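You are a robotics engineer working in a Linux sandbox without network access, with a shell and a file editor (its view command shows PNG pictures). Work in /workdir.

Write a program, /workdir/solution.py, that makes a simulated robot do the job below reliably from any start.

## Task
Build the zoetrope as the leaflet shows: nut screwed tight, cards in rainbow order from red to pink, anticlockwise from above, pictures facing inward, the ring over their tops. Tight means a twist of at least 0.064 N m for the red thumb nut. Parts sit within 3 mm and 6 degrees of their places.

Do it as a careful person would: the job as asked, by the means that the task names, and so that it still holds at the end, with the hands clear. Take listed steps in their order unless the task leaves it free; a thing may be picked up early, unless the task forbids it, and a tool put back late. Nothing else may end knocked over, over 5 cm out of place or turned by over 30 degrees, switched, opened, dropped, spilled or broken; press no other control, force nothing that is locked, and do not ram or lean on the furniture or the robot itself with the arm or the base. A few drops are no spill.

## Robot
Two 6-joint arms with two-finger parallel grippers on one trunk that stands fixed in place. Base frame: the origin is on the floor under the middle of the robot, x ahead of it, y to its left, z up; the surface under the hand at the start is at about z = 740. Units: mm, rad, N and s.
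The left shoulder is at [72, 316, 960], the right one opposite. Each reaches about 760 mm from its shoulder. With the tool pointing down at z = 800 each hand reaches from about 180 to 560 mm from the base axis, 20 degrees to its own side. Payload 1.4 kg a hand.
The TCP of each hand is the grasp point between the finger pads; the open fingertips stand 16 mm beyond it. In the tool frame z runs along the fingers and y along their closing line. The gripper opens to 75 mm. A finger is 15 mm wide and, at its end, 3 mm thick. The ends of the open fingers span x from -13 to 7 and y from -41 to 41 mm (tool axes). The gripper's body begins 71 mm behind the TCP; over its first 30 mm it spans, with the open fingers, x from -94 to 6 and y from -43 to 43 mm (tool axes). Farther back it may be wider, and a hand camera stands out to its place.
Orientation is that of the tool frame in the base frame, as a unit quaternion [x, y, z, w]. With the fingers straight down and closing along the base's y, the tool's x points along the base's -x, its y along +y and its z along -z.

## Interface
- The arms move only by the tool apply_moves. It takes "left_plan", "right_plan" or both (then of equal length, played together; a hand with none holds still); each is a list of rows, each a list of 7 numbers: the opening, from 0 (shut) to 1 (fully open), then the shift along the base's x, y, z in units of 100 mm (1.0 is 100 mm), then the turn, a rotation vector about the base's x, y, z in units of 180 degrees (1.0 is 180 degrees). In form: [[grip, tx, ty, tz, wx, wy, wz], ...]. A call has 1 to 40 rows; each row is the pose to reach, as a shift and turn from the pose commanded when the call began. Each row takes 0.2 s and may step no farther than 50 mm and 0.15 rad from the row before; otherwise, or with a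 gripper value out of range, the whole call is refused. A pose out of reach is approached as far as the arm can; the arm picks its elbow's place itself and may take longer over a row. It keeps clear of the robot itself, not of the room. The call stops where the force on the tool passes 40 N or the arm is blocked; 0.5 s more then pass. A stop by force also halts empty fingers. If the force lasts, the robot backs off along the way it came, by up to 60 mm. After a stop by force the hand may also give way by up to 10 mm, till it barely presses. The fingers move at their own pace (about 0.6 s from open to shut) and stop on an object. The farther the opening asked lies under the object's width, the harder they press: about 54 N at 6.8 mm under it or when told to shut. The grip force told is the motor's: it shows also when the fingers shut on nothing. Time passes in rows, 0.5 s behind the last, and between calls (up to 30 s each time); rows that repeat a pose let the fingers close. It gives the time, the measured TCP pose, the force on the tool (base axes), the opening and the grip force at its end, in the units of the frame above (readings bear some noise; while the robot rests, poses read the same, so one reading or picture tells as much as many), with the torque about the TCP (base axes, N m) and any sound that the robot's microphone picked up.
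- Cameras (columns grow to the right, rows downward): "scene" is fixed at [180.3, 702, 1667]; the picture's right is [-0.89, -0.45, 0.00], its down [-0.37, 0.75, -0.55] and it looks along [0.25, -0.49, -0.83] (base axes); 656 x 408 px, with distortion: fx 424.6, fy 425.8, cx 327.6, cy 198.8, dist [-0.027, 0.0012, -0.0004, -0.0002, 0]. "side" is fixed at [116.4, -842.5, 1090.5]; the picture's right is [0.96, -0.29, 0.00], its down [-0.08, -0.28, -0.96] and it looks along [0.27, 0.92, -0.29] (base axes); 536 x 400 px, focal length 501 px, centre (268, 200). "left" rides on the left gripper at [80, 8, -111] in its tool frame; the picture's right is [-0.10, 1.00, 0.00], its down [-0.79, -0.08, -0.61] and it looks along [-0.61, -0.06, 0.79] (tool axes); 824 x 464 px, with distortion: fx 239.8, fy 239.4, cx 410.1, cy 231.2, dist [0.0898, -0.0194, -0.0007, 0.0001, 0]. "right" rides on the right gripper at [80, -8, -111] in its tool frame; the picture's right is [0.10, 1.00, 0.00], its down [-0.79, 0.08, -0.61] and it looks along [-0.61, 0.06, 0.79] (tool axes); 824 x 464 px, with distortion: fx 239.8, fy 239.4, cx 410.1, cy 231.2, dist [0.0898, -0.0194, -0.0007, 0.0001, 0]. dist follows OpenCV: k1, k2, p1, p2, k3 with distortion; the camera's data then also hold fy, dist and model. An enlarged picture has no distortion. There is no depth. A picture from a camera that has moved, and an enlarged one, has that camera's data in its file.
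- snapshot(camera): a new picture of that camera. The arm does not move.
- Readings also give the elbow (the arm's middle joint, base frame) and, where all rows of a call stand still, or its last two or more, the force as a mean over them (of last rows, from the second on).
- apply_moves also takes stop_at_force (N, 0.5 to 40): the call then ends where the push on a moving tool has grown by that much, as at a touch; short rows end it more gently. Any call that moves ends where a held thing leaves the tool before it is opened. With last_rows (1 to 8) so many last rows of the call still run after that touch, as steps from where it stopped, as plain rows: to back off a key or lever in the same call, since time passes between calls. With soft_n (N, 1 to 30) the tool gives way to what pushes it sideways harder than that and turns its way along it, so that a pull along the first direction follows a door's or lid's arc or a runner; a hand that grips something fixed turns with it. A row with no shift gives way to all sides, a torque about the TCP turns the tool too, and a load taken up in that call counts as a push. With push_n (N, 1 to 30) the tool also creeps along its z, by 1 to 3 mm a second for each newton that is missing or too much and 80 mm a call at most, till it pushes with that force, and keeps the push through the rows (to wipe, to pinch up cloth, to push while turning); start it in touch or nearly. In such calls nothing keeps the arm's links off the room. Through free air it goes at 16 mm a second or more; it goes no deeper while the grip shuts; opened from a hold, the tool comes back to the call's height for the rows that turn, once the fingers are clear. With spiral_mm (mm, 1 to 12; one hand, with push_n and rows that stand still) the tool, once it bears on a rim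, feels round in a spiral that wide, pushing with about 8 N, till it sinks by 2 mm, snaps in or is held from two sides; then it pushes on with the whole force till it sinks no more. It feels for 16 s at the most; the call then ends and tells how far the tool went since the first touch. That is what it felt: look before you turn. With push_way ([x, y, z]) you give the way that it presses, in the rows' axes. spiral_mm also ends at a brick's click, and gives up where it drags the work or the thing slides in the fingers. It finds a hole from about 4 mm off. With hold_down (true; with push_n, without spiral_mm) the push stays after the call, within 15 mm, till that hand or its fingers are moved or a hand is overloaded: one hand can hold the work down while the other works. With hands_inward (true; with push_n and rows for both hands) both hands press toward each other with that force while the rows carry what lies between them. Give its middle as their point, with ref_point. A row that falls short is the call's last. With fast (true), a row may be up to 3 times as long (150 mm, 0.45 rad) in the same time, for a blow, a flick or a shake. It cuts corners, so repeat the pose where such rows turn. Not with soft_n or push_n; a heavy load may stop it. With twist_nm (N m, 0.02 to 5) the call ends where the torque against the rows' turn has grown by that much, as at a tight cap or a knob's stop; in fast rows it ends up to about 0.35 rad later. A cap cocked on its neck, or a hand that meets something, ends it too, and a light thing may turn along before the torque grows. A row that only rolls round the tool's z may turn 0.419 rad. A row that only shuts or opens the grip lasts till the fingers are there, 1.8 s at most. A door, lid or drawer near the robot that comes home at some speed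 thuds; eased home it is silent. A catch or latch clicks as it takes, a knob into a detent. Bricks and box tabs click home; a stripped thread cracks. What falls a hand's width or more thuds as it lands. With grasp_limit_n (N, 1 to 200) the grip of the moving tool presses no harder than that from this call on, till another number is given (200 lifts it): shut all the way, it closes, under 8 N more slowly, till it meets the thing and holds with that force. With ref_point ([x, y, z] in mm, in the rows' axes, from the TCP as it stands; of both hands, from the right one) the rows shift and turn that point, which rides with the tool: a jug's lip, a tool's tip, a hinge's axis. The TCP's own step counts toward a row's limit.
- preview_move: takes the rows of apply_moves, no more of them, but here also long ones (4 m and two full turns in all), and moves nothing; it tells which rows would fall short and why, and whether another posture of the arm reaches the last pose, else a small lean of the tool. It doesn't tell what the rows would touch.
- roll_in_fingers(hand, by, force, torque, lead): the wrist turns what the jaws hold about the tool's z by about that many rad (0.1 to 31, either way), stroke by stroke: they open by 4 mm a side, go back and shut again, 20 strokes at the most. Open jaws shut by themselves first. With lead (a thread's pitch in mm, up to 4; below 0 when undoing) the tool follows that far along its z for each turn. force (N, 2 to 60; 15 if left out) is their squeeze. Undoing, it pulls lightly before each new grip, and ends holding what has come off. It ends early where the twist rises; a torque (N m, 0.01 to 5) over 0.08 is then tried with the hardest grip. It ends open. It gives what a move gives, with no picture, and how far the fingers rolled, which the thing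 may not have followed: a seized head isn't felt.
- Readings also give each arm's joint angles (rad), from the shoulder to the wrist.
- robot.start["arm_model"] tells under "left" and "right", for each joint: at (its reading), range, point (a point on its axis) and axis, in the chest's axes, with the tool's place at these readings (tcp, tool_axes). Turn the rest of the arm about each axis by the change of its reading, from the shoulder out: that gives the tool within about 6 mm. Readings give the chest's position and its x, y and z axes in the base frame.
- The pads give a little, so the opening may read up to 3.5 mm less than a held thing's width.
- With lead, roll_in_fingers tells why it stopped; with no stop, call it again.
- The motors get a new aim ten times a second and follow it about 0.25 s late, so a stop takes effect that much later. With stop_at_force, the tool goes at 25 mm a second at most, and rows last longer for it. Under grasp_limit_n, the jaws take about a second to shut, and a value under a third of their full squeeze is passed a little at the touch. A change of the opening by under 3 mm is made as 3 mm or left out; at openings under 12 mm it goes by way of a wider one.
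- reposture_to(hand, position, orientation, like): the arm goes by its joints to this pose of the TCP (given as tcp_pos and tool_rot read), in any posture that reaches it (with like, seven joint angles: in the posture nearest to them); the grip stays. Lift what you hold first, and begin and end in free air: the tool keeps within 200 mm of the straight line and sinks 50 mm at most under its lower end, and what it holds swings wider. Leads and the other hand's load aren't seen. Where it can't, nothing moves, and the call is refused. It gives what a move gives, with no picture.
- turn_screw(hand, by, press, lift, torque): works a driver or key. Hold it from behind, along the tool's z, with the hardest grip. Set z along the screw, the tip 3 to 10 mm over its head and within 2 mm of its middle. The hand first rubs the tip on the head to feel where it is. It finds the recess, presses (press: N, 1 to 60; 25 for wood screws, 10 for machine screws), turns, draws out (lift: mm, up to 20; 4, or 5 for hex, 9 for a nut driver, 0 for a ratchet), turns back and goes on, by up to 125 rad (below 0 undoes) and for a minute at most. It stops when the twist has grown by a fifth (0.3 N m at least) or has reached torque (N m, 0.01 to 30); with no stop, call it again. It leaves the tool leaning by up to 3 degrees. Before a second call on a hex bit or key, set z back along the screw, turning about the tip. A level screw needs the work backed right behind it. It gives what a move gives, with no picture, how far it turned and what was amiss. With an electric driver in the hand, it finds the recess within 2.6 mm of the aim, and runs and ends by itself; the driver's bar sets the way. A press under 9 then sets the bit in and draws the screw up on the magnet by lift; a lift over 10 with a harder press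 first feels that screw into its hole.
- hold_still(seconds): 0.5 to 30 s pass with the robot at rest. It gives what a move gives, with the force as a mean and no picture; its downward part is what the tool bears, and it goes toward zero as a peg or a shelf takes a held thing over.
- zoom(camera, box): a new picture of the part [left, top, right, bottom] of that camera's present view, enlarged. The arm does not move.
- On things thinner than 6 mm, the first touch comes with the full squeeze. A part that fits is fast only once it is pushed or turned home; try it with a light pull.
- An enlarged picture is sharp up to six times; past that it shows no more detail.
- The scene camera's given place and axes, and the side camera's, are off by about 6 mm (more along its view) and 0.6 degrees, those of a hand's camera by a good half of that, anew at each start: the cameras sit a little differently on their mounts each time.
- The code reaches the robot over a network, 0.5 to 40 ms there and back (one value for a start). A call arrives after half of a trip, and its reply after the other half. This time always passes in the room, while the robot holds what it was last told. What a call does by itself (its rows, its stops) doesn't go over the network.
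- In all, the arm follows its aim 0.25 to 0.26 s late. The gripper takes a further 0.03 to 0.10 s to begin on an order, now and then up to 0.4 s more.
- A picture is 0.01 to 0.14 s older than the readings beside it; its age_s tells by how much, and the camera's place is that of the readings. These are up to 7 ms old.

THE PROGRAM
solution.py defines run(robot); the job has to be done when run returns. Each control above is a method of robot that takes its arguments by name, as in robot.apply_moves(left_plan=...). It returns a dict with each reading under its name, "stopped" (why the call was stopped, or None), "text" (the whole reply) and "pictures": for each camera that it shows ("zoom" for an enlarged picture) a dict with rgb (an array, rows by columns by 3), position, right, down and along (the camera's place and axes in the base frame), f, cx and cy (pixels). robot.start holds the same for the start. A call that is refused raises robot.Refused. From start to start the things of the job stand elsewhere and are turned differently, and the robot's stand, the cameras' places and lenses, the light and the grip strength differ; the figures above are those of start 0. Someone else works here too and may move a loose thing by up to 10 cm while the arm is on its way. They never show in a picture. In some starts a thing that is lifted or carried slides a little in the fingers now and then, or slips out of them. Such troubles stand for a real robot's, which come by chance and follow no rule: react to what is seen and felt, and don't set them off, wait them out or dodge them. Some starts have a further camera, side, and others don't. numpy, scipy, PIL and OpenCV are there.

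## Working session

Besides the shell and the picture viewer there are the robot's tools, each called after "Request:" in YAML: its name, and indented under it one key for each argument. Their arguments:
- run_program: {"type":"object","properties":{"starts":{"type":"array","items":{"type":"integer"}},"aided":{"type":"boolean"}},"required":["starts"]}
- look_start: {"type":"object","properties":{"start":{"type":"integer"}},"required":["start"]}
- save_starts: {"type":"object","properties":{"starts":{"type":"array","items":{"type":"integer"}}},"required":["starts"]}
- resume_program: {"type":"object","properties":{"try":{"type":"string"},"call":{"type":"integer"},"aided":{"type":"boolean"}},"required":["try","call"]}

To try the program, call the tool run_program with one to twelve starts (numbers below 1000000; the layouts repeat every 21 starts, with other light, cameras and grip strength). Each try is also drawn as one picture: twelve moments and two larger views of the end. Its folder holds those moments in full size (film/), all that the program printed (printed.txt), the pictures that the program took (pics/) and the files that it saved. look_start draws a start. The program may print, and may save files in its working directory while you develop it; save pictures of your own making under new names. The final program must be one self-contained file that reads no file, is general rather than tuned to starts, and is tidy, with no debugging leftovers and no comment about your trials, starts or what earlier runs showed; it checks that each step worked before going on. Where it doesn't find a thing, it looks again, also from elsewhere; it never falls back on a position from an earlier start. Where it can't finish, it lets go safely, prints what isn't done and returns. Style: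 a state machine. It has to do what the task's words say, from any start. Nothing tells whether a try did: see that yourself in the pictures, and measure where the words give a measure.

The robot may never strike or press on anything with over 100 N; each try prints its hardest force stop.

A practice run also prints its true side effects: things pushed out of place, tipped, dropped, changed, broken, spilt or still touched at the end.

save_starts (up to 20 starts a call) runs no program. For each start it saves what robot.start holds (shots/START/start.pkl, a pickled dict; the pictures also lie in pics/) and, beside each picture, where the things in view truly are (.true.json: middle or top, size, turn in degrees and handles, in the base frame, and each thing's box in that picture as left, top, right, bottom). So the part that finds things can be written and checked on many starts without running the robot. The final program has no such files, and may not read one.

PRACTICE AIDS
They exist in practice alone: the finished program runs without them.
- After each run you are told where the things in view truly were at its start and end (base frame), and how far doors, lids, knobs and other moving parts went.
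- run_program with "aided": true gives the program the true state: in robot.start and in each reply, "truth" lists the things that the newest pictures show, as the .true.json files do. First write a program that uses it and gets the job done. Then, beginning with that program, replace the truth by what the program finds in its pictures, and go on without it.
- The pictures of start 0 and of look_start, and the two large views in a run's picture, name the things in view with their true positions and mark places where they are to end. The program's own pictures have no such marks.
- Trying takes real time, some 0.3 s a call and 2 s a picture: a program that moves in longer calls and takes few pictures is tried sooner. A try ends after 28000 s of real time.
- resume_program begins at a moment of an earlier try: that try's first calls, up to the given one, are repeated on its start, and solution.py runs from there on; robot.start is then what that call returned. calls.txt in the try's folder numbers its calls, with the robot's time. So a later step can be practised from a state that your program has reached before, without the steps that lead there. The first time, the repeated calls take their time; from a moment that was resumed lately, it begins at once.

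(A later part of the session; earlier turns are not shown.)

```bash
cd /workdir; cat src/00_head.py src/10_arm.py
```

```text
"""Builds the zoetrope of the leaflet with two soft arms and their hand cameras.

The program surveys the table, calibrates both arms on what it sees, and then runs a
state machine through the leaflet's steps. Every pick and every fit is aimed by a
close look and checked afterwards. Units are mm, rad and N, in the base frame.
"""
import collections
import contextlib
import functools
import itertools
import math

import cv2
import numpy as np
from scipy.optimize import linear_sum_assignment
from scipy.spatial import ConvexHull

DEG = math.pi / 180
TABLE = 740.0
UP = np.array([0.0, 0.0, 1.0])


class Trouble(Exception):
    """A step did not work out."""


# ---------------------------------------------------------------- rigid motions

def turn(vector):
    """Rotation matrix of a rotation vector."""
    return cv2.Rodrigues(np.array(vector, float))[0]


def turn_vector(matrix):
    """Rotation vector of a rotation matrix."""
    axis = np.array([matrix[2, 1] - matrix[1, 2], matrix[0, 2] - matrix[2, 0],
                     matrix[1, 0] - matrix[0, 1]]) / 2
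    sine, cosine = np.linalg.norm(axis), (np.trace(matrix) - 1) / 2
    if sine < 1e-4 and cosine < 0:
        return cv2.Rodrigues(np.array(matrix))[0].ravel()
    return axis * (math.atan2(sine, cosine) / sine) if sine > 1e-12 else axis


def frame(position=(0, 0, 0), rotation=None):
    """4 x 4 pose from a position and a rotation matrix."""
    pose = np.eye(4)
    pose[:3, 3] = position
    if rotation is not None:
        pose[:3, :3] = rotation
    return pose


def upright(x, y, z=TABLE, yaw=0.0):
    return frame((x, y, z), turn((0, 0, yaw)))


def inverse(pose):
    return np.linalg.inv(pose)


def carry(pose, points):
    """Points given in a frame, as seen from outside it."""
    return np.asarray(points, float) @ pose[:3, :3].T + pose[:3, 3]


def shifted(pose, shift):
    return frame(shift) @ pose


def raised(pose, height):
    return shifted(pose, height * UP)


def tipped(point, angle):
    """A turn about the line along x through a point."""
    return frame(point, turn((angle, 0, 0))) @ frame(-np.asarray(point))


def nudge(step):
    """Pose of a small motion given as shift and rotation vector."""
    return frame(step[:3], turn(step[3:6]))


def into_frame(pose):
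    """Matrix that turns a small motion of a frame into one of a frame at `pose` within it."""
    rotation, skew = pose[:3, :3].T, np.cross(np.eye(3), pose[:3, 3])
    return np.block([[rotation, -rotation @ skew], [np.zeros((3, 3)), rotation]])


def difference(start, end):
    """Shift and rotation vector from one pose to another, in the outer axes."""
    return np.r_[end[:3, 3] - start[:3, 3], turn_vector(end[:3, :3] @ start[:3, :3].T)]


def blend(start, end, share):
    step = difference(start, end) * share
    return frame(start[:3, 3] + step[:3], turn(step[3:]) @ start[:3, :3])


def heading(vector):
    return math.atan2(vector[1], vector[0])


def wrap(angle, period=2 * math.pi):
    return (angle + period / 2) % period - period / 2


def apart(a, b):
    """Level distance between two points."""
    return math.hypot(a[0] - b[0], a[1] - b[1])


def lean(pose):
    """Angle between a frame's z and the vertical."""
    return math.acos(min(1.0, pose[2, 2]))


def level(pose, z=None):
    """The upright pose nearest to another."""
    return upright(*pose[:2, 3], pose[2, 3] if z is None else z, heading(pose[:3, 0]))


def tool_axes(facing, tilt=0.0, roll=0.0):
    """Fingers down with the camera looking along `facing`, tips tilted that way, then rolled."""
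    return turn((0, 0, facing)) @ turn((0, -tilt, 0)) @ turn((0, 0, roll)) @ np.diag([-1.0, 1, -1])


# ---------------------------------------------------------------- the hand's shape

TIP = 16.0
PAD_X = -1.0
FULL_OPENING = 75.0


class Hull:
    """A convex solid that tells how far points are outside it."""

    def __init__(self, corners):
        self.corners = np.array(corners, float)
        self.planes = np.unique(ConvexHull(self.corners).equations.round(4), axis=0)

    def distance(self, points):
        return (points @ self.planes[:, :-1].T + self.planes[:, -1]).max(-1)

    def hides(self, eye, points, margin):
        """Which points are behind the solid, grown by a margin, for an eye outside it."""
        start, end = (p @ self.planes[:, :-1].T + self.planes[:, -1] - margin for p in (eye, points))
        crossing = start / (start - end + 1e-9)
        enters = np.where(start > 0, np.where(end < 0, crossing, 1), 0).max(-1)
        return enters < np.where((start <= 0) & (end > 0), crossing, 1).min(-1)


def box_corners(*spans):
    return np.array(list(itertools.product(*spans)), float)


def finger_corners(opening):
    """Corner sets of the tips and roots of both fingers, in the tool frame."""
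    sections = [(TIP, -7.1, 2.9), (-11.2, -30.0, 7.8), (-58.0, -70.0, 28.0)]
    levels = [box_corners((back, 5.5), (opening / 2, opening / 2 + thick), (z,))
              for z, back, thick in sections]
    return [np.vstack(levels[i:i + 2]) * (1, side, 1) for side in (-1, 1) for i in (0, 1)]


def body_corners(opening):
    wide = max(45.0, opening / 2 + 30)
    return box_corners((-94, 7), (-wide, wide), (-101, -57))


@functools.lru_cache(maxsize=None)
def hand_solids(opening):
    """The hand as convex solids: fingers, body, wrist, camera and its bar."""
    rest = [box_corners((-90, 0), (-45, 45), (-260, -100)),
            box_corners((62, 108), (-24, 24), (-140, -96)),
            box_corners((0, 70), (-14, 14), (-130, -108))]
    return [Hull(c) for c in finger_corners(opening) + [body_corners(opening)] + rest]


# ---------------------------------------------------------------- one arm

JOINTS = [0, 1, 3, 4, 5, 6]
LEAST_ELBOW = 0.35
# Spread of the calibration terms: joint zeros, mount shift and turn, sag, camera turn, tool shift.
FAULT_SPREAD = np.r_[[2 * DEG] * 6, [8.0] * 3, [1 * DEG] * 3, [0.5 * DEG] * 3,
                     [0.35 * DEG] * 3, [1.0] * 3]
USUAL_SAG = np.array([0.2, 0.6, 0.5]) * DEG
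JOINT_STIFFNESS = np.array([400, 400, 400, 10, 10, 10]) * 1000.0


def quaternion_matrix(quaternion):
    x, y, z, w = np.array(quaternion, float) / np.linalg.norm(quaternion)
    skew = np.array([[0, -z, y], [z, 0, -x], [-y, x, 0]])
    return np.eye(3) + 2 * w * skew + 2 * skew @ skew


def nearest_rotation(matrix):
    u, _, vt = np.linalg.svd(np.array(matrix, float))
    return u @ vt


class Arm:
    """Kinematics, calibration, motion and camera of one arm.

    `chain` gives poses as the robot reads them, `tool` where the fingers truly are.
    """

    def __init__(self, robot, name):
        self.robot, self.name = robot, name
        model, chest = robot.start["arm_model"][name], np.array(robot.start["chest position"])
        self.zero = np.array(model["at"])[JOINTS]
        self.limits = np.array(model["range"])[JOINTS] + (0.03, -0.03)
        self.limits[2, 0] = LEAST_ELBOW
        self.pivots = np.array(model["point"])[JOINTS] + chest
        self.axes = np.array(model["axis"])[JOINTS]
        self.axes /= np.linalg.norm(self.axes, axis=1)[:, None]
        self.home = frame(model["tcp"] + chest, nearest_rotation(model["tool_axes"]).T)
        self.base = self.pivots[0]
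        self.side = math.copysign(1, self.base[1])
        self.faults = np.zeros(len(FAULT_SPREAD))
        self.read(robot.start)
        self.aim, self.grip, self.unsure = self.joints.copy(), self.opening, False
        self.lens = Picture(robot.start["pictures"][name])
        self.mount = inverse(self.chain(self.joints)[0]) @ self.lens.read_pose
        self.camera_shift = np.zeros(3)
        self.load, self.hold, self.way_out, self.parked = None, None, None, False
        self.table_tone = np.array([0.1, 0.24, 4.9])

    # -- kinematics

    def chain(self, joints):
        """Tool pose, joint axes and joint points of the ideal arm."""
        pose, axes, pivots = np.eye(4), [], []
        for axis, pivot, angle in zip(self.axes, self.pivots, joints - self.zero):
            axes.append(pose[:3, :3] @ axis)
            pivots.append(carry(pose, pivot))
            rotation = turn(axis * angle)
            pose = pose @ frame(pivot - rotation @ pivot, rotation)
        return pose @ self.home, np.array(axes), np.array(pivots)

    def tool(self, joints, faults=None):
        """True tool pose at these joint readings."""
        faults = self.faults if faults is None else faults
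        pivots = self.chain(joints)[2]
        outward = pivots[1, :2] - self.base[:2]
        levers = (pivots[5, :2] - pivots[1:4, :2]) @ outward / np.linalg.norm(outward)
        bent = joints + faults[:6] + np.r_[0, (USUAL_SAG + faults[12:15]) * levers / 400, 0, 0]
        mounting = frame(self.base) @ nudge(faults[6:12]) @ frame(-self.base)
        return mounting @ self.chain(bent)[0] @ frame(faults[18:21])

    def camera_in_tool(self, faults=None):
        faults = self.faults if faults is None else faults
        return frame(TIP * UP, turn(faults[15:18])) @ shifted(self.mount, self.camera_shift - TIP * UP)

    def solve(self, pose, seed=None, as_read=False):
        """Joint readings that bring the tool to a pose, or None where it is out of reach."""
        joints = self.first_guess(pose) if seed is None else seed.copy()
        weights = np.array([1, 1, 1, 200, 200, 200.0])
        low, high = (-np.inf, np.inf) if as_read else self.limits.T
        last = np.inf
        for count in range(30):
            ideal, axes, pivots = self.chain(joints)
            error = difference(ideal if as_read else self.tool(joints), pose) * weights
            size = np.linalg.norm(error)
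            if size < 0.02:
                return joints
            if count > 5 and size > 0.9 * last:
                break
            last = size
            jacobian = np.vstack([np.cross(axes, ideal[:3, 3] - pivots).T, axes.T]) * weights[:, None]
            step = np.linalg.solve(jacobian.T @ jacobian + 9 * np.eye(6), jacobian.T @ error)
            joints = np.clip(joints + step * min(1, 0.5 / np.abs(step).max()), low, high)
        return joints if as_read else None

    def first_guess(self, pose):
        wrist = carry(pose, (-44, 0, -200))
        joints = np.array([heading(wrist - self.base) * self.axes[0, 2], 0.6, 1.3, 1.0, math.pi / 2, 0])
        ideal, axes, _ = self.chain(joints)
        rest = ideal[:3, :3].T @ pose[:3, :3]
        roll = math.atan2(rest[1, 0] - rest[0, 1], rest[0, 0] + rest[1, 1])
        joints[5] = np.clip(roll * np.sign(axes[5] @ ideal[:3, 2]), -2, 2)
        return joints

    def bearing(self, point):
        return heading(np.asarray(point)[:2] - self.base[:2])

    def distance(self, point):
        return apart(point, self.base)

    def polar(self, bearing, radius, z, tilt=0.0, roll=0.0, swivel=0.0):
        """A tool pose given round the arm's base; `swivel` turns the tilted tool about the vertical."""
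        position = (self.base[0] + radius * math.cos(bearing), self.base[1] + radius * math.sin(bearing), z)
        return frame(position, tool_axes(bearing + swivel, tilt, roll))

    # -- readings

    def read(self, reply):
        name = self.name
        pose = frame(reply[name + "_tcp_pos"], quaternion_matrix(reply[name + "_tool_rot"]))
        self.joints = self.solve(pose, np.array(reply[name + "_joint angles"])[JOINTS], as_read=True)
        self.opening = reply[name + "_opening"]

    @property
    def pose(self):
        return self.tool(self.joints)

    @property
    def aimed(self):
        return self.tool(self.aim)

    # -- motion

    def play(self, path, grip=None, **options):
        """Runs through joint readings, one a row. Tells whether a twist that was asked for stopped it."""
        self.grip = self.grip if grip is None else grip
        for first in range(0, len(path), 40):
            part, origin = path[first:first + 40], self.chain(self.aim)[0]
            steps = [difference(origin, self.chain(joints)[0]) for joints in part]
            rows = [[min(1.0, self.grip / FULL_OPENING), *(s[:3] / 100), *(s[3:] / math.pi)] for s in steps]
            try:
                reply = self.robot.apply_moves(**{self.name + "_plan": np.array(rows).tolist()}, **options)
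            except self.robot.Refused as refusal:
                raise Trouble(f"a move of the {self.name} arm was refused: {refusal}") from None
            self.read(reply)
            self.aim = (self.joints if reply["stopped"] else part[-1]).copy()
            self.unsure |= bool(reply["stopped"])
            if reply["stopped"] and "twist_nm" in options:
                return True
            if reply["stopped"]:
                raise Trouble(f"the {self.name} arm was stopped: {reply['stopped']}")
        return False

    def paced(self, start, along, count):
        """At least `count` rows along a path from share 0 to 1, eased at both ends."""
        count = max(1, math.ceil(count))
        while True:
            times = np.arange(1, count + 1) / count
            path = [along(t - 0.3 * math.sin(2 * math.pi * t) / (2 * math.pi)) for t in times]
            poses = [self.chain(joints)[0] for joints in [start] + path]
            steps = np.array([difference(a, b) for a, b in zip(poses, poses[1:])])
            if np.linalg.norm(steps[:, :3], axis=1).max() < 48 and np.linalg.norm(steps[:, 3:], axis=1).max() < 0.145:
                return path
            if count > 200:
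                raise Trouble(f"the {self.name} arm has no smooth way")
            count = math.ceil(count * 1.2)

    def following(self, poses, seed=None):
        """Joint readings for tool poses that lie close to each other."""
        path = [self.aim if seed is None else seed]
        for pose in poses:
            path.append(self.solve(pose, path[-1]))
            if path[-1] is None:
                raise Trouble(f"the {self.name} arm cannot reach along its way")
        return path[1:]

    def line(self, goal, pace):
        """Rows of a straight move from the aimed pose; `pace` is in mm a row."""
        start, step = self.aimed, difference(self.aimed, goal)
        count = 1.3 * max(np.linalg.norm(step[:3]) / pace, np.linalg.norm(step[3:]) / min(0.12, pace / 100))
        return self.paced(self.aim, lambda share: self.following([blend(start, goal, share)])[0], count)

    def move(self, goal, pace=12.0, grip=None):
        self.play(self.line(goal, pace), grip)

    def move_by(self, shift, pace=8.0, grip=None):
        self.move(shifted(self.aimed, shift), pace, grip)

    def back_out(self, pace=8.0):
        """Leaves the work by the way that was noted for it."""
        self.move(self.tool(self.within_reach(self.way_out, self.aim)), pace)

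    def steer(self, goal, pace=8.0):
        """Moves so that the tool itself, which trails its aim, comes to a pose."""
        step, aimed = difference(self.pose, goal), self.aimed
        self.move(frame(aimed[:3, 3] + step[:3], turn(step[3:]) @ aimed[:3, :3]), pace)

    def settle(self, goal, within=0.8):
        for _ in range(3):
            step = difference(self.pose, goal)
            if np.linalg.norm(step[:3]) < within and np.linalg.norm(step[3:]) < within * DEG:
                return
            self.steer(goal)

    def swivel(self, axis, in_tool, start, end, pace, grip=None, **options):
        """Turns about the z of a frame, which lies at `in_tool` in the tool; `pace` is in rad a row."""
        angles = np.linspace(start, end, math.ceil(abs(end - start) / pace) + 1)
        poses = [axis @ upright(0, 0, 0, angle) @ inverse(in_tool) for angle in angles]
        approach = self.line(poses[0], 8.0)
        return self.play(approach + self.following(poses[1:], approach[-1]), grip, **options)

    def pressing(self, joints, force):
        """The aim at which the soft joints, held at these readings, press the fingertips on with a force."""
        pose, axes, pivots = self.chain(joints)
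        return joints + np.cross(axes, carry(pose, TIP * UP) - pivots) @ force / JOINT_STIFFNESS

    @property
    def held_up(self):
        """How far the tool stands above its aim."""
        return self.pose[2, 3] - self.aimed[2, 3]

    def within_reach(self, pose, seed=None):
        """Joint readings for a pose, tilted outward and then drawn toward the base as far as the reach demands."""
        inward = np.r_[self.base[:2] - pose[:2, 3], 0] / self.distance(pose[:3, 3])
        for tilt, pull in [(tilt, 0) for tilt in range(0, 21, 3)] + [(21, pull) for pull in range(0, 260, 15)]:
            rotation = turn(np.cross(UP, inward) * tilt * DEG) @ pose[:3, :3]
            joints = self.solve(frame(pose[:3, 3] + pull * inward, rotation), seed)
            if joints is not None:
                return joints
        return self.aim if seed is None else seed

    def above(self, joints, height):
        pose = self.tool(joints)
        return self.within_reach(raised(pose, height - pose[2, 3]), joints) if height > pose[2, 3] else joints

    def through(self, stations, pace=38.0):
        """Rows from the aimed joint readings by way of others."""
        path = [self.aim]
        for station in stations:
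            start = path[-1]
            step = difference(self.chain(start)[0], self.chain(station)[0])
            count = 1.3 * max(np.linalg.norm(step[:3]) / pace, np.linalg.norm(step[3:]) / 0.14,
                              abs(station[2] - start[2]) / 0.1)
            if count > 0.01:
                path += self.paced(start, lambda share: start + share * (station - start), count + 1)
        return path[1:]

    def go_through(self, stations, grip=None):
        """Moves through free air by way of joint readings and comes to rest, so that an unsure aim shows again."""
        self.play(self.through(stations) + stations[-1:] * 2, grip)
        if self.unsure:
            self.aim, self.unsure = self.joints.copy(), False

    def set_grip(self, opening, **options):
        self.play([self.aim], opening, **options)

    # -- camera

    def snapshot(self):
        return self.placed(self.robot.snapshot(camera=self.name)["pictures"][self.name])

    def close_up(self, points):
        """An enlarged picture that holds these points."""
        seen = carry(inverse(self.pose @ self.camera_in_tool()), points)
        pixels = self.lens.pixels(seen)
        size = np.array([self.lens.width, self.lens.height], float)
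        half = size / 2 * np.clip((np.ptp(pixels, axis=0) / size).max(), 1 / 6, 0.8)
        middle = np.clip((pixels.min(0) + pixels.max(0)) / 2, half, size - half)
        box = [int(v) for v in np.r_[middle - half, middle + half].round()]
        return self.placed(self.robot.zoom(camera=self.name, box=box)["pictures"]["zoom"])

    def placed(self, data):
        picture = Picture(data)
        picture.arm, picture.opening = self, self.opening
        picture.joints = self.solve(picture.read_pose @ inverse(self.mount), self.joints, as_read=True)
        picture.locate()
        return picture
```

```bash
cd /workdir; cat src/50_bench.py
```

```text
# ---------------------------------------------------------------- moving and looking among the things

# Views of the survey: bearing from the arm's base toward its own side, radius, height, tilt, roll.
SURVEY = {
    "left": [(28, 360, 1000, 5, 0), (12, 450, 930, 0, -90), (0, 450, 950, 10, 0), (0, 330, 1000, 0, 0),
             (-30, 400, 925, 0, 85), (-28, 450, 950, 10, 20), (-38, 330, 990, 0, 0), (-48, 430, 930, 0, -40),
             (-22, 440, 925, 0, -80)],
    "right": [(5, 330, 1000, 0, 0), (-5, 440, 925, 0, 85), (-12, 450, 950, 10, 0), (-32, 330, 990, 0, 0),
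              (-42, 470, 950, 15, -10), (-48, 430, 930, 0, -40), (-22, 440, 925, 0, -80)],
}
WELL_SEEN = 0.5
# How loosely a card stands across its plane and within it (see fit_card).
IN_RACK, IN_SLOT = ((4, 0.04, 0.025), (4, 2.5, 0.008)), ((0.5, 0.03, 0.01), (0.5, 4, 0.005))
# At this height over the table, a hand or its load clears whatever may have been put in its way.
CRUISING_HEIGHT = SPINDLE_TIP + 10


class Bench:
    """The things on the table, ways for the hands among them, and looks at them."""

    def __init__(self, arms):
        self.arms, self.things, self.unseen, self.room = arms, [], [], None
        self.rim_to_slots = np.zeros(3)

    def named(self, name):
        return [thing for thing in self.things if thing.name == name]

    def nearest_arms(self, point):
        return sorted(self.arms, key=lambda arm: arm.distance(point))

    def holder(self, thing):
        return next((arm for arm in self.arms if arm.load in thing.group), None)

    def obstacles(self, skip=()):
        return np.vstack([np.zeros((1, 3))] + [thing.surface for thing in self.things
                                               if thing not in skip and not self.holder(thing)])

    def places(self, room, every=5):
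        """Places on the table, every so many cells, that have this much of it all round them."""
        return GRID[::every, ::every][self.room[::every, ::every] > room] - 8 * UP

    # -- ways

    @staticmethod
    def gap(solids, pose, obstacles):
        """Least distance of solids that ride on a pose from the obstacles."""
        near = carry(inverse(pose), obstacles[np.linalg.norm(obstacles - pose[:3, 3], axis=1) < 280])
        return min(solid.distance(near).min(initial=100.0) for solid in solids)

    @staticmethod
    def headroom(solids, pose):
        return min(carry(pose, solid.corners)[:, 2].min() for solid in solids) - TABLE

    def travel(self, arm, goal, grip=None):
        """Takes the hand and its load to a pose by the lowest way that is clear. The grip changes on the way down."""
        end = arm.solve(goal)
        if end is None:
            raise Trouble(f"the {arm.name} arm cannot reach its next pose")
        self.park(self.arms[1 - self.arms.index(arm)])
        grip, obstacles = arm.grip if grip is None else grip, self.obstacles()
        load = [Hull(carry(arm.hold, solid.corners)) for solid in arm.load.kind.solids] if arm.load else []
        before = hand_solids(round(arm.opening)) + load
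        after = before if arm.load else hand_solids(round(grip))

        def room(solids, pose):
            return min(self.gap(solids, pose, obstacles), self.headroom(solids, pose) - 12)

        def slack(stations):
            poses, across = [arm.tool(joints) for joints in arm.through(stations, 14)], len(arm.through(stations[:2], 14))
            return min((room(before if row < across else after, pose)
                        - min(18, *(gap + 0.15 * apart(pose[:3, 3], at) for at, gap in ends))
                        for row, pose in enumerate(poses)), default=0)

        ends, ways = [(pose[:3, 3], room(solids, pose) - 2) for solids, pose in ((before, arm.aimed), (after, goal))], []
        far = apart(arm.aimed[:3, 3], goal[:3, 3]) > 60
        heights = [pose[2, 3] + far * max(0, CRUISING_HEIGHT - self.headroom(before, pose)) for pose in (arm.aimed, goal)]
        for lift in (0, 25, 50, 80, 110, 140, 180, 220):
            stations = [arm.above(joints, max(height, min(heights) + lift))
                        for joints, height in zip((arm.aim, end), heights)] + [end]
            ways.append((slack(stations), stations))
            if ways[-1][0] >= 0:
                break
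        least, stations = max(ways, key=lambda way: way[0])
        if least < -8:
            raise Trouble(f"the {arm.name} hand has no clear way")
        arm.parked, arm.way_out, low = False, None, far and self.headroom(after, goal) < 60
        if low or grip != arm.grip:
            arm.go_through(stations[:2])
            stations = stations[2:]
        if low:
            self.glance(arm, goal[:3, 3])
        arm.go_through(stations, grip)

    def park(self, arm):
        if not arm.parked:
            arm.go_through([arm.above(arm.aim, 990), arm.within_reach(arm.polar(arm.side * 45 * DEG, 300, 990))])
            arm.parked, arm.way_out = True, None

    def view(self, arm, bearing, radius, z, tilt=0.0, roll=0.0):
        """A picture from high up, with the arm well short of its full stretch."""
        pose = arm.polar(bearing, np.clip(radius, 230, 470), z, tilt, roll)
        self.travel(arm, arm.tool(arm.within_reach(pose)), FULL_OPENING)
        return arm.snapshot()

    # -- the survey

    def survey(self, aside):
        """Calibrates the arms and finds the table and all things on it, with the views turned by an angle."""
        pictures = []
        for arm in self.arms:
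            for bearing, radius, z, tilt, roll in SURVEY[arm.name]:
                pictures.append(self.view(arm, arm.side * bearing * DEG + aside, radius, z, tilt * DEG,
                                          arm.side * roll * DEG))
                if len(pictures) % 3 == 1 and not arm.camera_shift.any():
                    calibrate_fingers(arm, arm.close_up(carry(arm.pose, box_corners((-20, 8), (-62, 62), (-45, 28)))))
        for picture in pictures:
            picture.locate()
        self.things = calibrate(self.arms, pictures)
        missing = [name for name, count in {**ROUND_PARTS, "rack": 2}.items() if len(self.named(name)) < count]
        if missing:
            raise Trouble("not found: " + ", ".join(missing))
        room = table_room(pictures, self.things)
        for rack in self.named("rack"):
            arm = self.nearest_arms(rack.place)[0]
            pictures.append(self.view(arm, arm.bearing(rack.place) + aside, arm.distance(rack.place) - 70, 930, 12 * DEG))
            for along in RACK_SLOTS:
                self.things.append(Thing("card", np.eye(4)))
                self.things[-1].join(rack, frame((along, 0, RACK_FLOOR)))
        name_cards(self.named("card"), pictures, self.things)
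        self.room = room

    # -- looks

    def close_up(self, arm, thing, border=14.0):
        """An enlarged picture of a thing, without what the others hide."""
        if arm.load:
            arm.load.move_to(arm.pose @ arm.hold)
        middle = thing.surface.mean(0)
        spokes = thing.surface - middle
        spokes *= 1 + border / np.linalg.norm(spokes, axis=1, keepdims=True)
        return arm.close_up(middle + spokes).screened_by(self.things, thing)

    def look(self, arm, thing, reach=8.0):
        """Corrects the pose of a thing, and of all that it stands with. Tells whether it was there."""
        picture = self.close_up(arm, thing, reach + 6)
        depth = 0.8 if thing.name in ("rack", "nut") else 2.0
        spread = (reach, reach, depth, 0.005, 0.005, 0.03 if thing.name == "rack" else 1e-4)
        fit = Fit(picture, thing.resting, thing.kind.outlines, spread, reach)
        if thing.name == "turntable" and len(thing.group) > 1 and fit.share > 0.3:
            fit = self.fit_slots(picture, thing, fit)
        if fit.share > WELL_SEEN:
            thing.move_to(fit.pose)
        return fit.share > WELL_SEEN

    def peek(self, arm, thing):
        """Corrects the pose of a thing that is mostly hidden by the load, by what shows of it."""
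        fit = Fit(self.close_up(arm, thing), thing.pose, thing.kind.outlines, (2, 2, 0.3, 1e-3, 1e-3, 1e-4), 4)
        if fit.share > WELL_SEEN:
            thing.move_to(fit.pose)
        elif fit.shown > 8:
            self.confirm(arm, thing)

    def fit_slots(self, picture, turntable, rim):
        """Refines the fit of the mounted turntable on its empty slots, or by what they told when last seen."""
        cards = [thing for thing in turntable.group if thing.colour]
        empty = [index for index in range(8)
                 if all(apart(carry(turntable.pose @ slot_pose(index), UP), card.place) > 20 for card in cards)]

        def brightness(yaw):
            middles = np.vstack([carry(slot_pose(index), np.outer(range(-22, 23, 4), (1, 0, 0))) for index in empty])
            colours, shown = picture.colours(carry(rim.pose @ upright(0, 0, 0, yaw), middles))
            return colours[shown].mean() if shown.sum() > 2 else np.inf

        for widest in ((5, 22) if cards else (22,)) if empty else ():
            guess = rim.pose @ upright(0, 0, 0, min(np.linspace(-widest, widest, 45) * DEG, key=brightness))
            slots = Fit(picture, guess, slot_outlines(empty), (1.5, 1.5, 1.5, 0.008, 0.008, 0.03), 2)
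            if slots.share > WELL_SEEN:
                self.rim_to_slots = slots.pose[:3, 3] - rim.pose[:3, 3]
                return slots
        rim.pose = shifted(rim.pose, self.rim_to_slots)
        return rim

    def standing_card(self, arm, card, across, within):
        """The pose in which a card is seen to stand, leaning either way in its slot, or None."""
        guesses = [level(card.pose) @ tipped(7 * UP, tip) for tip in (0, RACK_PLAY, -RACK_PLAY)]
        fit = fit_card(self.close_up(arm, card), card, guesses, across, within, 7 * UP)
        return fit.pose if fit.share > WELL_SEEN else None

    def look_at_load(self, arm):
        """Measures how the load sits in the fingers. A card can only have slid and turned between them."""
        thing, picture = arm.load, self.close_up(arm, arm.load, 10.0)
        pivot = (thing.kind.floor + 6) * UP
        if thing.colour:
            plane = np.array([(1, 0, 1), (0, 1, 0), (1, 0, 1)])
            pinched = picture.tool @ frame(arm.hold[:3, 3] * plane[0], nearest_rotation(arm.hold[:3, :3] * plane))
            guesses = [pinched @ frame(pivot, turn((0, angle * DEG, 0))) @ frame(-pivot) for angle in (0, 8, -8)]
            fit = fit_card(picture, thing, guesses, (0.4, 0.01, 0.003), (3, 3, 0.05), pivot)
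        else:
            fit = Fit(picture, picture.tool @ arm.hold, thing.kind.outlines, (3, 3, 3, 0.02, 0.05, 1e-4), 5, 0.005,
                      pivot=pivot)
        if fit.share < WELL_SEEN:
            raise Trouble(f"the {thing.label} does not sit well in the fingers")
        arm.hold = inverse(picture.tool) @ fit.pose

    # -- things that are not where they were

    def glance(self, arm, place):
        """Makes sure that no part has come to lie near a place unseen."""
        chart = Chart(arm.snapshot())
        for name in ROUND_PARTS:
            loose = [thing for thing in self.named(name) if thing is thing.group[0] and not self.holder(thing)]
            for spot, _ in chart.find(KINDS[name], 0.55) if loose else ():
                if apart(spot, place) < 220 and all(apart(spot, thing.place) > 18 + thing.kind.outer / 5
                                                    for thing in self.named(name)):
                    thing = min(loose, key=lambda thing: apart(thing.place, spot))
                    before = thing.place
                    if self.found_at(arm, thing, upright(*spot[:2])) and apart(before, thing.place) > 10:
                        raise Trouble(f"the {thing.label} has been moved")

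    def found_at(self, arm, thing, pose):
        before = thing.pose
        thing.move_to(pose)
        if self.look(arm, thing, 12.0):
            return True
        thing.move_to(before)
        return False

    def find_in(self, picture, thing):
        """Seeks a thing in a wide picture. Tells whether it was found."""
        height, yaw = thing.resting[2, 3], heading(thing.pose[:3, 0])
        chart = Chart(picture, height - TABLE)
        if thing.name == "rack":
            guesses = [upright(*rack.place, yaw + wrap(heading(rack.pose[:3, 0]) - yaw, math.pi))
                       for rack in find_racks([chart], self.named("stand")[0])]
        else:
            guesses = [upright(*place[:2], height, yaw)
                       for place, _ in chart.find(thing.kind, 0.2) + chart.find(thing.kind, 0.3, False)]
        twins = [other for other in self.named(thing.name) if other is not thing]
        return any(self.found_at(picture.arm, thing, guess)
                   for guess in [thing.resting] + sorted(guesses, key=lambda pose: apart(pose[:3, 3], thing.place))
                   if all(apart(guess[:3, 3], twin.place) > 20 or twin in thing.group for twin in twins))

    def free_arm(self, point):
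        return next(arm for arm in self.nearest_arms(point) if not arm.load)

    def find_again(self, thing):
        """Looks for a thing from ever other places."""
        arm = self.free_arm(thing.place)
        for bearing, short, z in ((0, 90, 960), (14, 140, 980), (-14, 140, 980), (0, 0, 960), (35, 90, 980),
                                  (-35, 90, 980)):
            radius = arm.distance(thing.place) - short
            if self.find_in(self.view(arm, arm.bearing(thing.place) + bearing * DEG, radius, z, 12 * DEG), thing):
                return
        raise Trouble(f"the {thing.label} is not to be seen")

    def confirm(self, arm, thing):
        """Looks at a thing. If it is not there, it is noted as unseen and the step is given up."""
        if not self.look(arm, thing):
            self.unseen.append(thing)
            raise Trouble(f"the {thing.label} is not where it was")

    def sight(self, arm, thing):
        """Confirms a thing, or a card and what it stands in. Returns the pose in which it is seen."""
        self.confirm(arm, next(base for base in thing.group if base.name in ("rack", "turntable")) if thing.colour else thing)
        pose = self.standing_card(arm, thing, *IN_RACK) if thing.colour else thing.pose
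        if pose is None:
            raise Trouble(f"the {thing.label} is not in its slot")
        return pose
```

```bash
cd /workdir; cat src/55_hands.py
```

```text
# ---------------------------------------------------------------- taking, setting down and dragging

ALL_TILTS = (0, 10, 20, 30, 38, 44, 52, 60)
SWIVELS = (0, 20, -20, 40, -40, 60, -60, 80, -80, 100, -100)
# Radius and height of the far edge by which a part is dragged, the part's weight, and the table's friction.
DRAG_EDGES = {"collar": (10.4, 11.7, 0.4), "nut": (13.0, 13.5, 0.2), "turntable": (15.6, 39.6, 3.5)}
FRICTION = 0.35
# For pushing a rack: the opening, and how far the TCP is from the rack's middle line and over the table.
PUSH_SPAN, PUSH_BEHIND, PUSH_HEIGHT = 66, RACK_SIZE[1] / 2 + 15.5, 22.0


def pinch(point, facing, tilt):
    """The tool pose whose pads close on an upright line, with the fingertips down at a point of it."""
    rotation = tool_axes(facing, tilt)
    middle = rotation @ (PAD_X, 0, TIP - 6)
    lowest = (box_corners((-7.1, 5.5), (0,), (TIP,)) @ rotation.T)[:, 2].min()
    return frame(point - np.array([middle[0], middle[1], lowest]), rotation)


def pinches(arm, thing, pose, tilts):
    """Tool poses that take a thing standing at a pose, the plainest first."""
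    point, bearing = carry(pose, thing.kind.floor * UP), arm.bearing(pose[:3, 3])
    if thing.colour:
        return [pinch(point, heading(pose[:3, 0]) + back, tilt * DEG) for tilt in tilts for back in (0, math.pi)]
    options = [(bearing + swivel * DEG, tilt * DEG) for tilt, swivel in
               sorted(itertools.product(tilts, SWIVELS), key=lambda option: option[0] + abs(option[1]) / 5)]
    if thing.name == "ring":
        return [pinch(carry(upright(*point, facing), (-5.5, side * 69, 0)), facing, tilt)
                for facing, tilt in options for side in (-1, 1)]
    return [pinch(point, facing, tilt) for facing, tilt in options]


def backed(tool, thing):
    """A tool pose round a thing, drawn back along the fingers until they are well over it."""
    return tool @ frame(-max(28.0, thing.kind.height - thing.kind.floor + 16) / -tool[2, 2] * UP)


def span(thing):
    """The opening with which the fingers go round a thing."""
    return thing.kind.width + 18


def grips(arm, thing):
    return max(1.2, thing.kind.width - 5) < arm.opening < thing.kind.width + 3


class Grasp:
    """A way for an arm to take a thing. `hold` is the thing's pose in the tool.

    A card that is too far for an upright hand is tipped toward the arm by `lean`. Beyond
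    the play in its slot the rack rocks with it, and the card then sticks in the slot.
    """

    def __init__(self, arm, thing, hold, lean=0.0):
        self.arm, self.thing, self.hold, self.lean = arm, thing, hold, lean
        self.opening = span(thing) + 24 * math.tan(lean)

    def stations(self, pose):
        """The tool's poses over a thing that stands at a pose, round it, shut on it, and lifted with it."""
        toward, play = np.sign(carry(inverse(pose), self.arm.base)[1]), min(self.lean, RACK_PLAY)
        held = (level(pose) @ tipped((0, toward * RACK_SIZE[1] / 2, -RACK_FLOOR), toward * (play - self.lean))
                @ tipped(7 * UP, -toward * play))
        shut, middle = held @ inverse(self.hold), (self.thing.kind.floor + 10) * UP
        round_it = shifted(shut, carry(pose, middle) - carry(held, middle))
        return backed(round_it, self.thing), round_it, shut, shifted(shut, 25 * held[:3, 2])

    def hauling(self, goal):
        """The tool's poses as it draws a card's rack to a pose and stands the card upright on the way."""
        card, rack = self.thing, self.thing.group[0]
        shares = np.linspace(0, 1, 10 + int(apart(rack.place, goal[:3, 3]) / 4))
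        return [raised(Grasp(self.arm, card, self.hold, (1 - share) * self.lean).stations(
            blend(rack.pose, goal, share) @ inverse(rack.pose) @ card.pose)[2], 2) for share in shares]


class Hands(Bench):
    """What the hands do with the things."""

    # -- choosing

    def workable(self, arm, poses, opening, obstacles):
        """Whether the hand reaches these poses and is clear of everything. An empty hand plans with more to spare."""
        reach, roll, headroom, gap = (2, 1 * DEG, -3, 1) if arm.load else (9, 6 * DEG, 2, 5)
        solids, joints = hand_solids(round(opening)), None
        if any(self.headroom(solids, pose) < headroom for pose in poses):
            return False
        for pose in poses:
            outward = (pose[:3, 3] - arm.base) * (1, 1, 0) / arm.distance(pose[:3, 3])
            joints = arm.solve(shifted(pose, reach * outward), joints)
            if joints is None or abs(joints[5]) > arm.limits[5, 1] - roll:
                return False
        return all(self.gap(solids, pose, obstacles) > gap for pose in poses)

    def grasps(self, arm, thing, pose, tilts, obstacles, leans=(0,)):
        """The workable ways to take a thing that stands at a pose, each with the least lean that it needs."""
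        if arm.distance(pose[:3, 3]) < 740 + thing.kind.inner:
            for tool in pinches(arm, thing, pose, tilts):
                for lean in leans:
                    grasp = Grasp(arm, thing, inverse(tool) @ pose, lean * DEG)
                    if self.workable(arm, grasp.stations(pose), grasp.opening, obstacles):
                        yield grasp
                        break

    def setting(self, arm, thing, hold, place, lift, obstacles):
        """A pose at a place in which the arm can set a thing down from a height, or None."""
        facing = heading(-inverse(hold)[:3, 0])
        for swivel in SWIVELS:
            pose = upright(*place, arm.bearing(place) + swivel * DEG - facing)
            tool = pose @ inverse(hold)
            if self.workable(arm, (raised(tool, lift), tool), span(thing), obstacles):
                return pose
        return None

    def distinct_grasps(self, arms, thing, pose, tilts, obstacles):
        """Of the grasps that hold a round thing alike, the plainest."""
        for arm in arms:
            known = []
            for grasp in self.grasps(arm, thing, pose, tilts, obstacles):
                key = np.r_[grasp.hold[:3, 2], grasp.hold[1, 3] / 100]
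                if all(np.linalg.norm(key - other) > 0.05 for other in known):
                    known.append(key)
                    yield grasp

    def reaching(self, grasps, place, lift, obstacles):
        """The first of the grasps with which the thing can be set down at a place, or None."""
        return next((grasp for grasp in grasps
                     if self.setting(grasp.arm, grasp.thing, grasp.hold, place, lift, obstacles) is not None), None)

    @staticmethod
    def elbow_room(thing, place, obstacles):
        """How far a round thing at a place is from the obstacles."""
        return np.linalg.norm(obstacles[:, :2] - place[:2], axis=1).min() - thing.kind.outer

    # -- taking and setting down

    def close_on(self, grasp, squeeze=200):
        """Goes to a thing, looks until it is right over it and shuts the fingers on it. Returns the pose that would lift it."""
        arm, thing = grasp.arm, grasp.thing
        self.travel(arm, grasp.stations(thing.pose)[0], grasp.opening + 8)
        for _ in range(3):
            arm.way_out, round_it, shut, lifted = grasp.stations(self.sight(arm, thing))
            miss = apart(arm.pose[:3, 3], arm.way_out[:3, 3])
            arm.grip = grasp.opening + 8 * (miss > 5)
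            arm.steer(arm.way_out)
            if miss < 5:
                break
        arm.steer(round_it)
        if arm.held_up > 6:
            raise Trouble(f"the fingers came down on something at the {thing.label}")
        arm.settle(round_it)
        if math.dist(round_it[:3, 3], shut[:3, 3]) > 1:
            arm.steer(shut, 4.0)
            arm.set_grip(0, grasp_limit_n=15)
        arm.set_grip(0, grasp_limit_n=squeeze)
        self.check_width(arm, thing)
        return lifted

    @staticmethod
    def check_width(arm, thing):
        if not grips(arm, thing):
            raise Trouble(f"the {thing.label} is not between the fingers")

    def pick(self, grasp):
        arm, thing = grasp.arm, grasp.thing
        arm.way_out = self.close_on(grasp)
        thing.leave()
        arm.load, arm.hold = thing, grasp.hold
        if not thing.colour:
            arm.hold = inverse(arm.pose) @ upright(*thing.place, heading(-arm.pose[:3, 0]))
            arm.hold[1, 3] = grasp.hold[1, 3]
        arm.steer(arm.way_out, 4.0)
        self.check_width(arm, thing)
        if not thing.colour:
            self.look_at_load(arm)

    @staticmethod
    def release(arm):
        """Opens the fingers and draws them back."""
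        thing, arm.load = arm.load, None
        thing.move_to(level(arm.pose @ arm.hold))
        arm.way_out = backed(arm.pose, thing)
        arm.set_grip(span(thing) - 4)
        arm.back_out()

    def put(self, arm, place):
        """Sets the load down on the table."""
        thing = arm.load
        pose = self.setting(arm, thing, arm.hold, place, 20, self.obstacles())
        if pose is None:
            raise Trouble(f"the {thing.label} cannot be set down")
        self.travel(arm, raised(pose, 20) @ inverse(arm.hold))
        with contextlib.suppress(Trouble):
            self.look_at_load(arm)
        arm.way_out = arm.aimed
        arm.steer(raised(pose, -2) @ inverse(arm.hold), 5.0)
        self.release(arm)
        thing.move_to(thing.resting)
        if not thing.colour:
            self.confirm(arm, thing)

    # -- dragging

    def hook(self, arm, thing, shift, obstacles):
        """The tool's pose, from the thing's place, for dragging it with a finger's back on its far edge, or None."""
        radius, height, _ = DRAG_EDGES[thing.name]
        edge = thing.resting[:3, 3] - radius * shift / np.linalg.norm(shift) + height * UP
        shares = np.linspace(0, 1, 2 + int(np.linalg.norm(shift) / 15))
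        if all(self.elbow_room(thing, thing.place + share * shift, obstacles) > 6 for share in shares[1:]):
            for tilt, roll in itertools.product((50, 55, 60), (90, -90)):
                rotation = tool_axes(heading(-shift), tilt * DEG, roll * DEG)
                tool = frame(edge - rotation @ (-3.5, -4.4 * np.sign(rotation[2, 1]), TIP - 9), rotation)
                poses = [shifted(tool, share * shift) for share in shares]
                if self.workable(arm, poses + [raised(poses[0], 22), raised(poses[-1], 22)], 4, obstacles):
                    return shifted(tool, -thing.resting[:3, 3])
        return None

    def drag(self, arm, thing, hook, shift):
        """Draws a thing over the table toward the arm."""
        self.travel(arm, raised(shifted(hook, thing.place), 22), 0)
        self.confirm(arm, thing)
        tool, arm.way_out = shifted(hook, thing.place), arm.aimed
        arm.steer(raised(tool, 3))
        arm.settle(raised(tool, 1.5))
        path = arm.following(shifted(tool, share * shift) for share in np.linspace(0, 1, 2 + int(np.linalg.norm(shift) / 4)))
        weight, ramp = DRAG_EDGES[thing.name][2], np.linspace(0.25, 1, 4)
        press = 1.5 + 0.6 * weight
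        force = FRICTION * (weight + press) * shift / np.linalg.norm(shift) - press * UP
        arm.way_out = raised(shifted(tool, shift), 22)
        arm.play([arm.pressing(path[0], share * force) for share in ramp] + [arm.pressing(j, force) for j in path]
                 + [arm.pressing(path[-1], share * force) for share in ramp[::-1]] + path[-1:])
        arm.back_out()
        thing.move_to(shifted(thing.pose, shift))
        if not self.look(arm, thing, 12.0):
            self.find_again(thing)

    # -- moving a rack

    def haul(self, grasp, goal):
        """Slides a rack to a pose by one of its cards."""
        arm, card = grasp.arm, grasp.thing
        self.close_on(grasp)
        path = arm.following(grasp.hauling(goal))
        try:
            arm.play(path + path[-1:])
        finally:
            card.move_to(level(arm.pose @ grasp.hold, card.place[2]))
            arm.way_out = backed(arm.pose, card)
        arm.set_grip(span(card))
        arm.back_out()
        self.confirm(arm, card.group[0])

    @staticmethod
    def push_poses(pose, home, tilt):
        """The tool's poses as its open fingertips come down behind a rack, push it toward a place and leave it."""
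        along, across, _ = carry(inverse(pose), home)
        way, shift = np.sign(across), np.array([np.clip(along, -abs(across) / 5, abs(across) / 5), across, 0])
        touch, back = np.array([0, -way * PUSH_BEHIND, PUSH_HEIGHT]), np.array([0, -way * 8, 0])
        places = [touch + back + 30 * UP, touch + back, touch + shift, touch + shift + back + 30 * UP]
        return [pose @ frame(place, tool_axes(way * math.pi / 2, tilt)) for place in places]

    def push_tilt(self, arm, pose, home, obstacles):
        """The tilt with which the hand can push a rack from a pose toward a place, or None."""
        for tilt in np.array([20, 30, 37, 10]) * DEG:
            poses = self.push_poses(pose, home, tilt)
            if self.workable(arm, poses + [blend(*poses[1:3], 0.5)], PUSH_SPAN, obstacles):
                return tilt
        return None

    def push(self, arm, rack, home, tilt):
        self.travel(arm, self.push_poses(rack.pose, home, tilt)[0], PUSH_SPAN)
        self.confirm(arm, rack)
        arm.way_out, start, end, clear = self.push_poses(rack.pose, home, tilt)
        arm.steer(arm.way_out)
        arm.steer(start)
        if arm.held_up > 6:
            raise Trouble("the fingers came down on something at the rack")
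        arm.move(end, 5.0)
        rack.move_to(shifted(rack.pose, (end - start)[:3, 3] + (clear - end)[:3, 3] * (1, 1, 0)))
        arm.way_out = clear
        arm.back_out()
        self.confirm(arm, rack)
```

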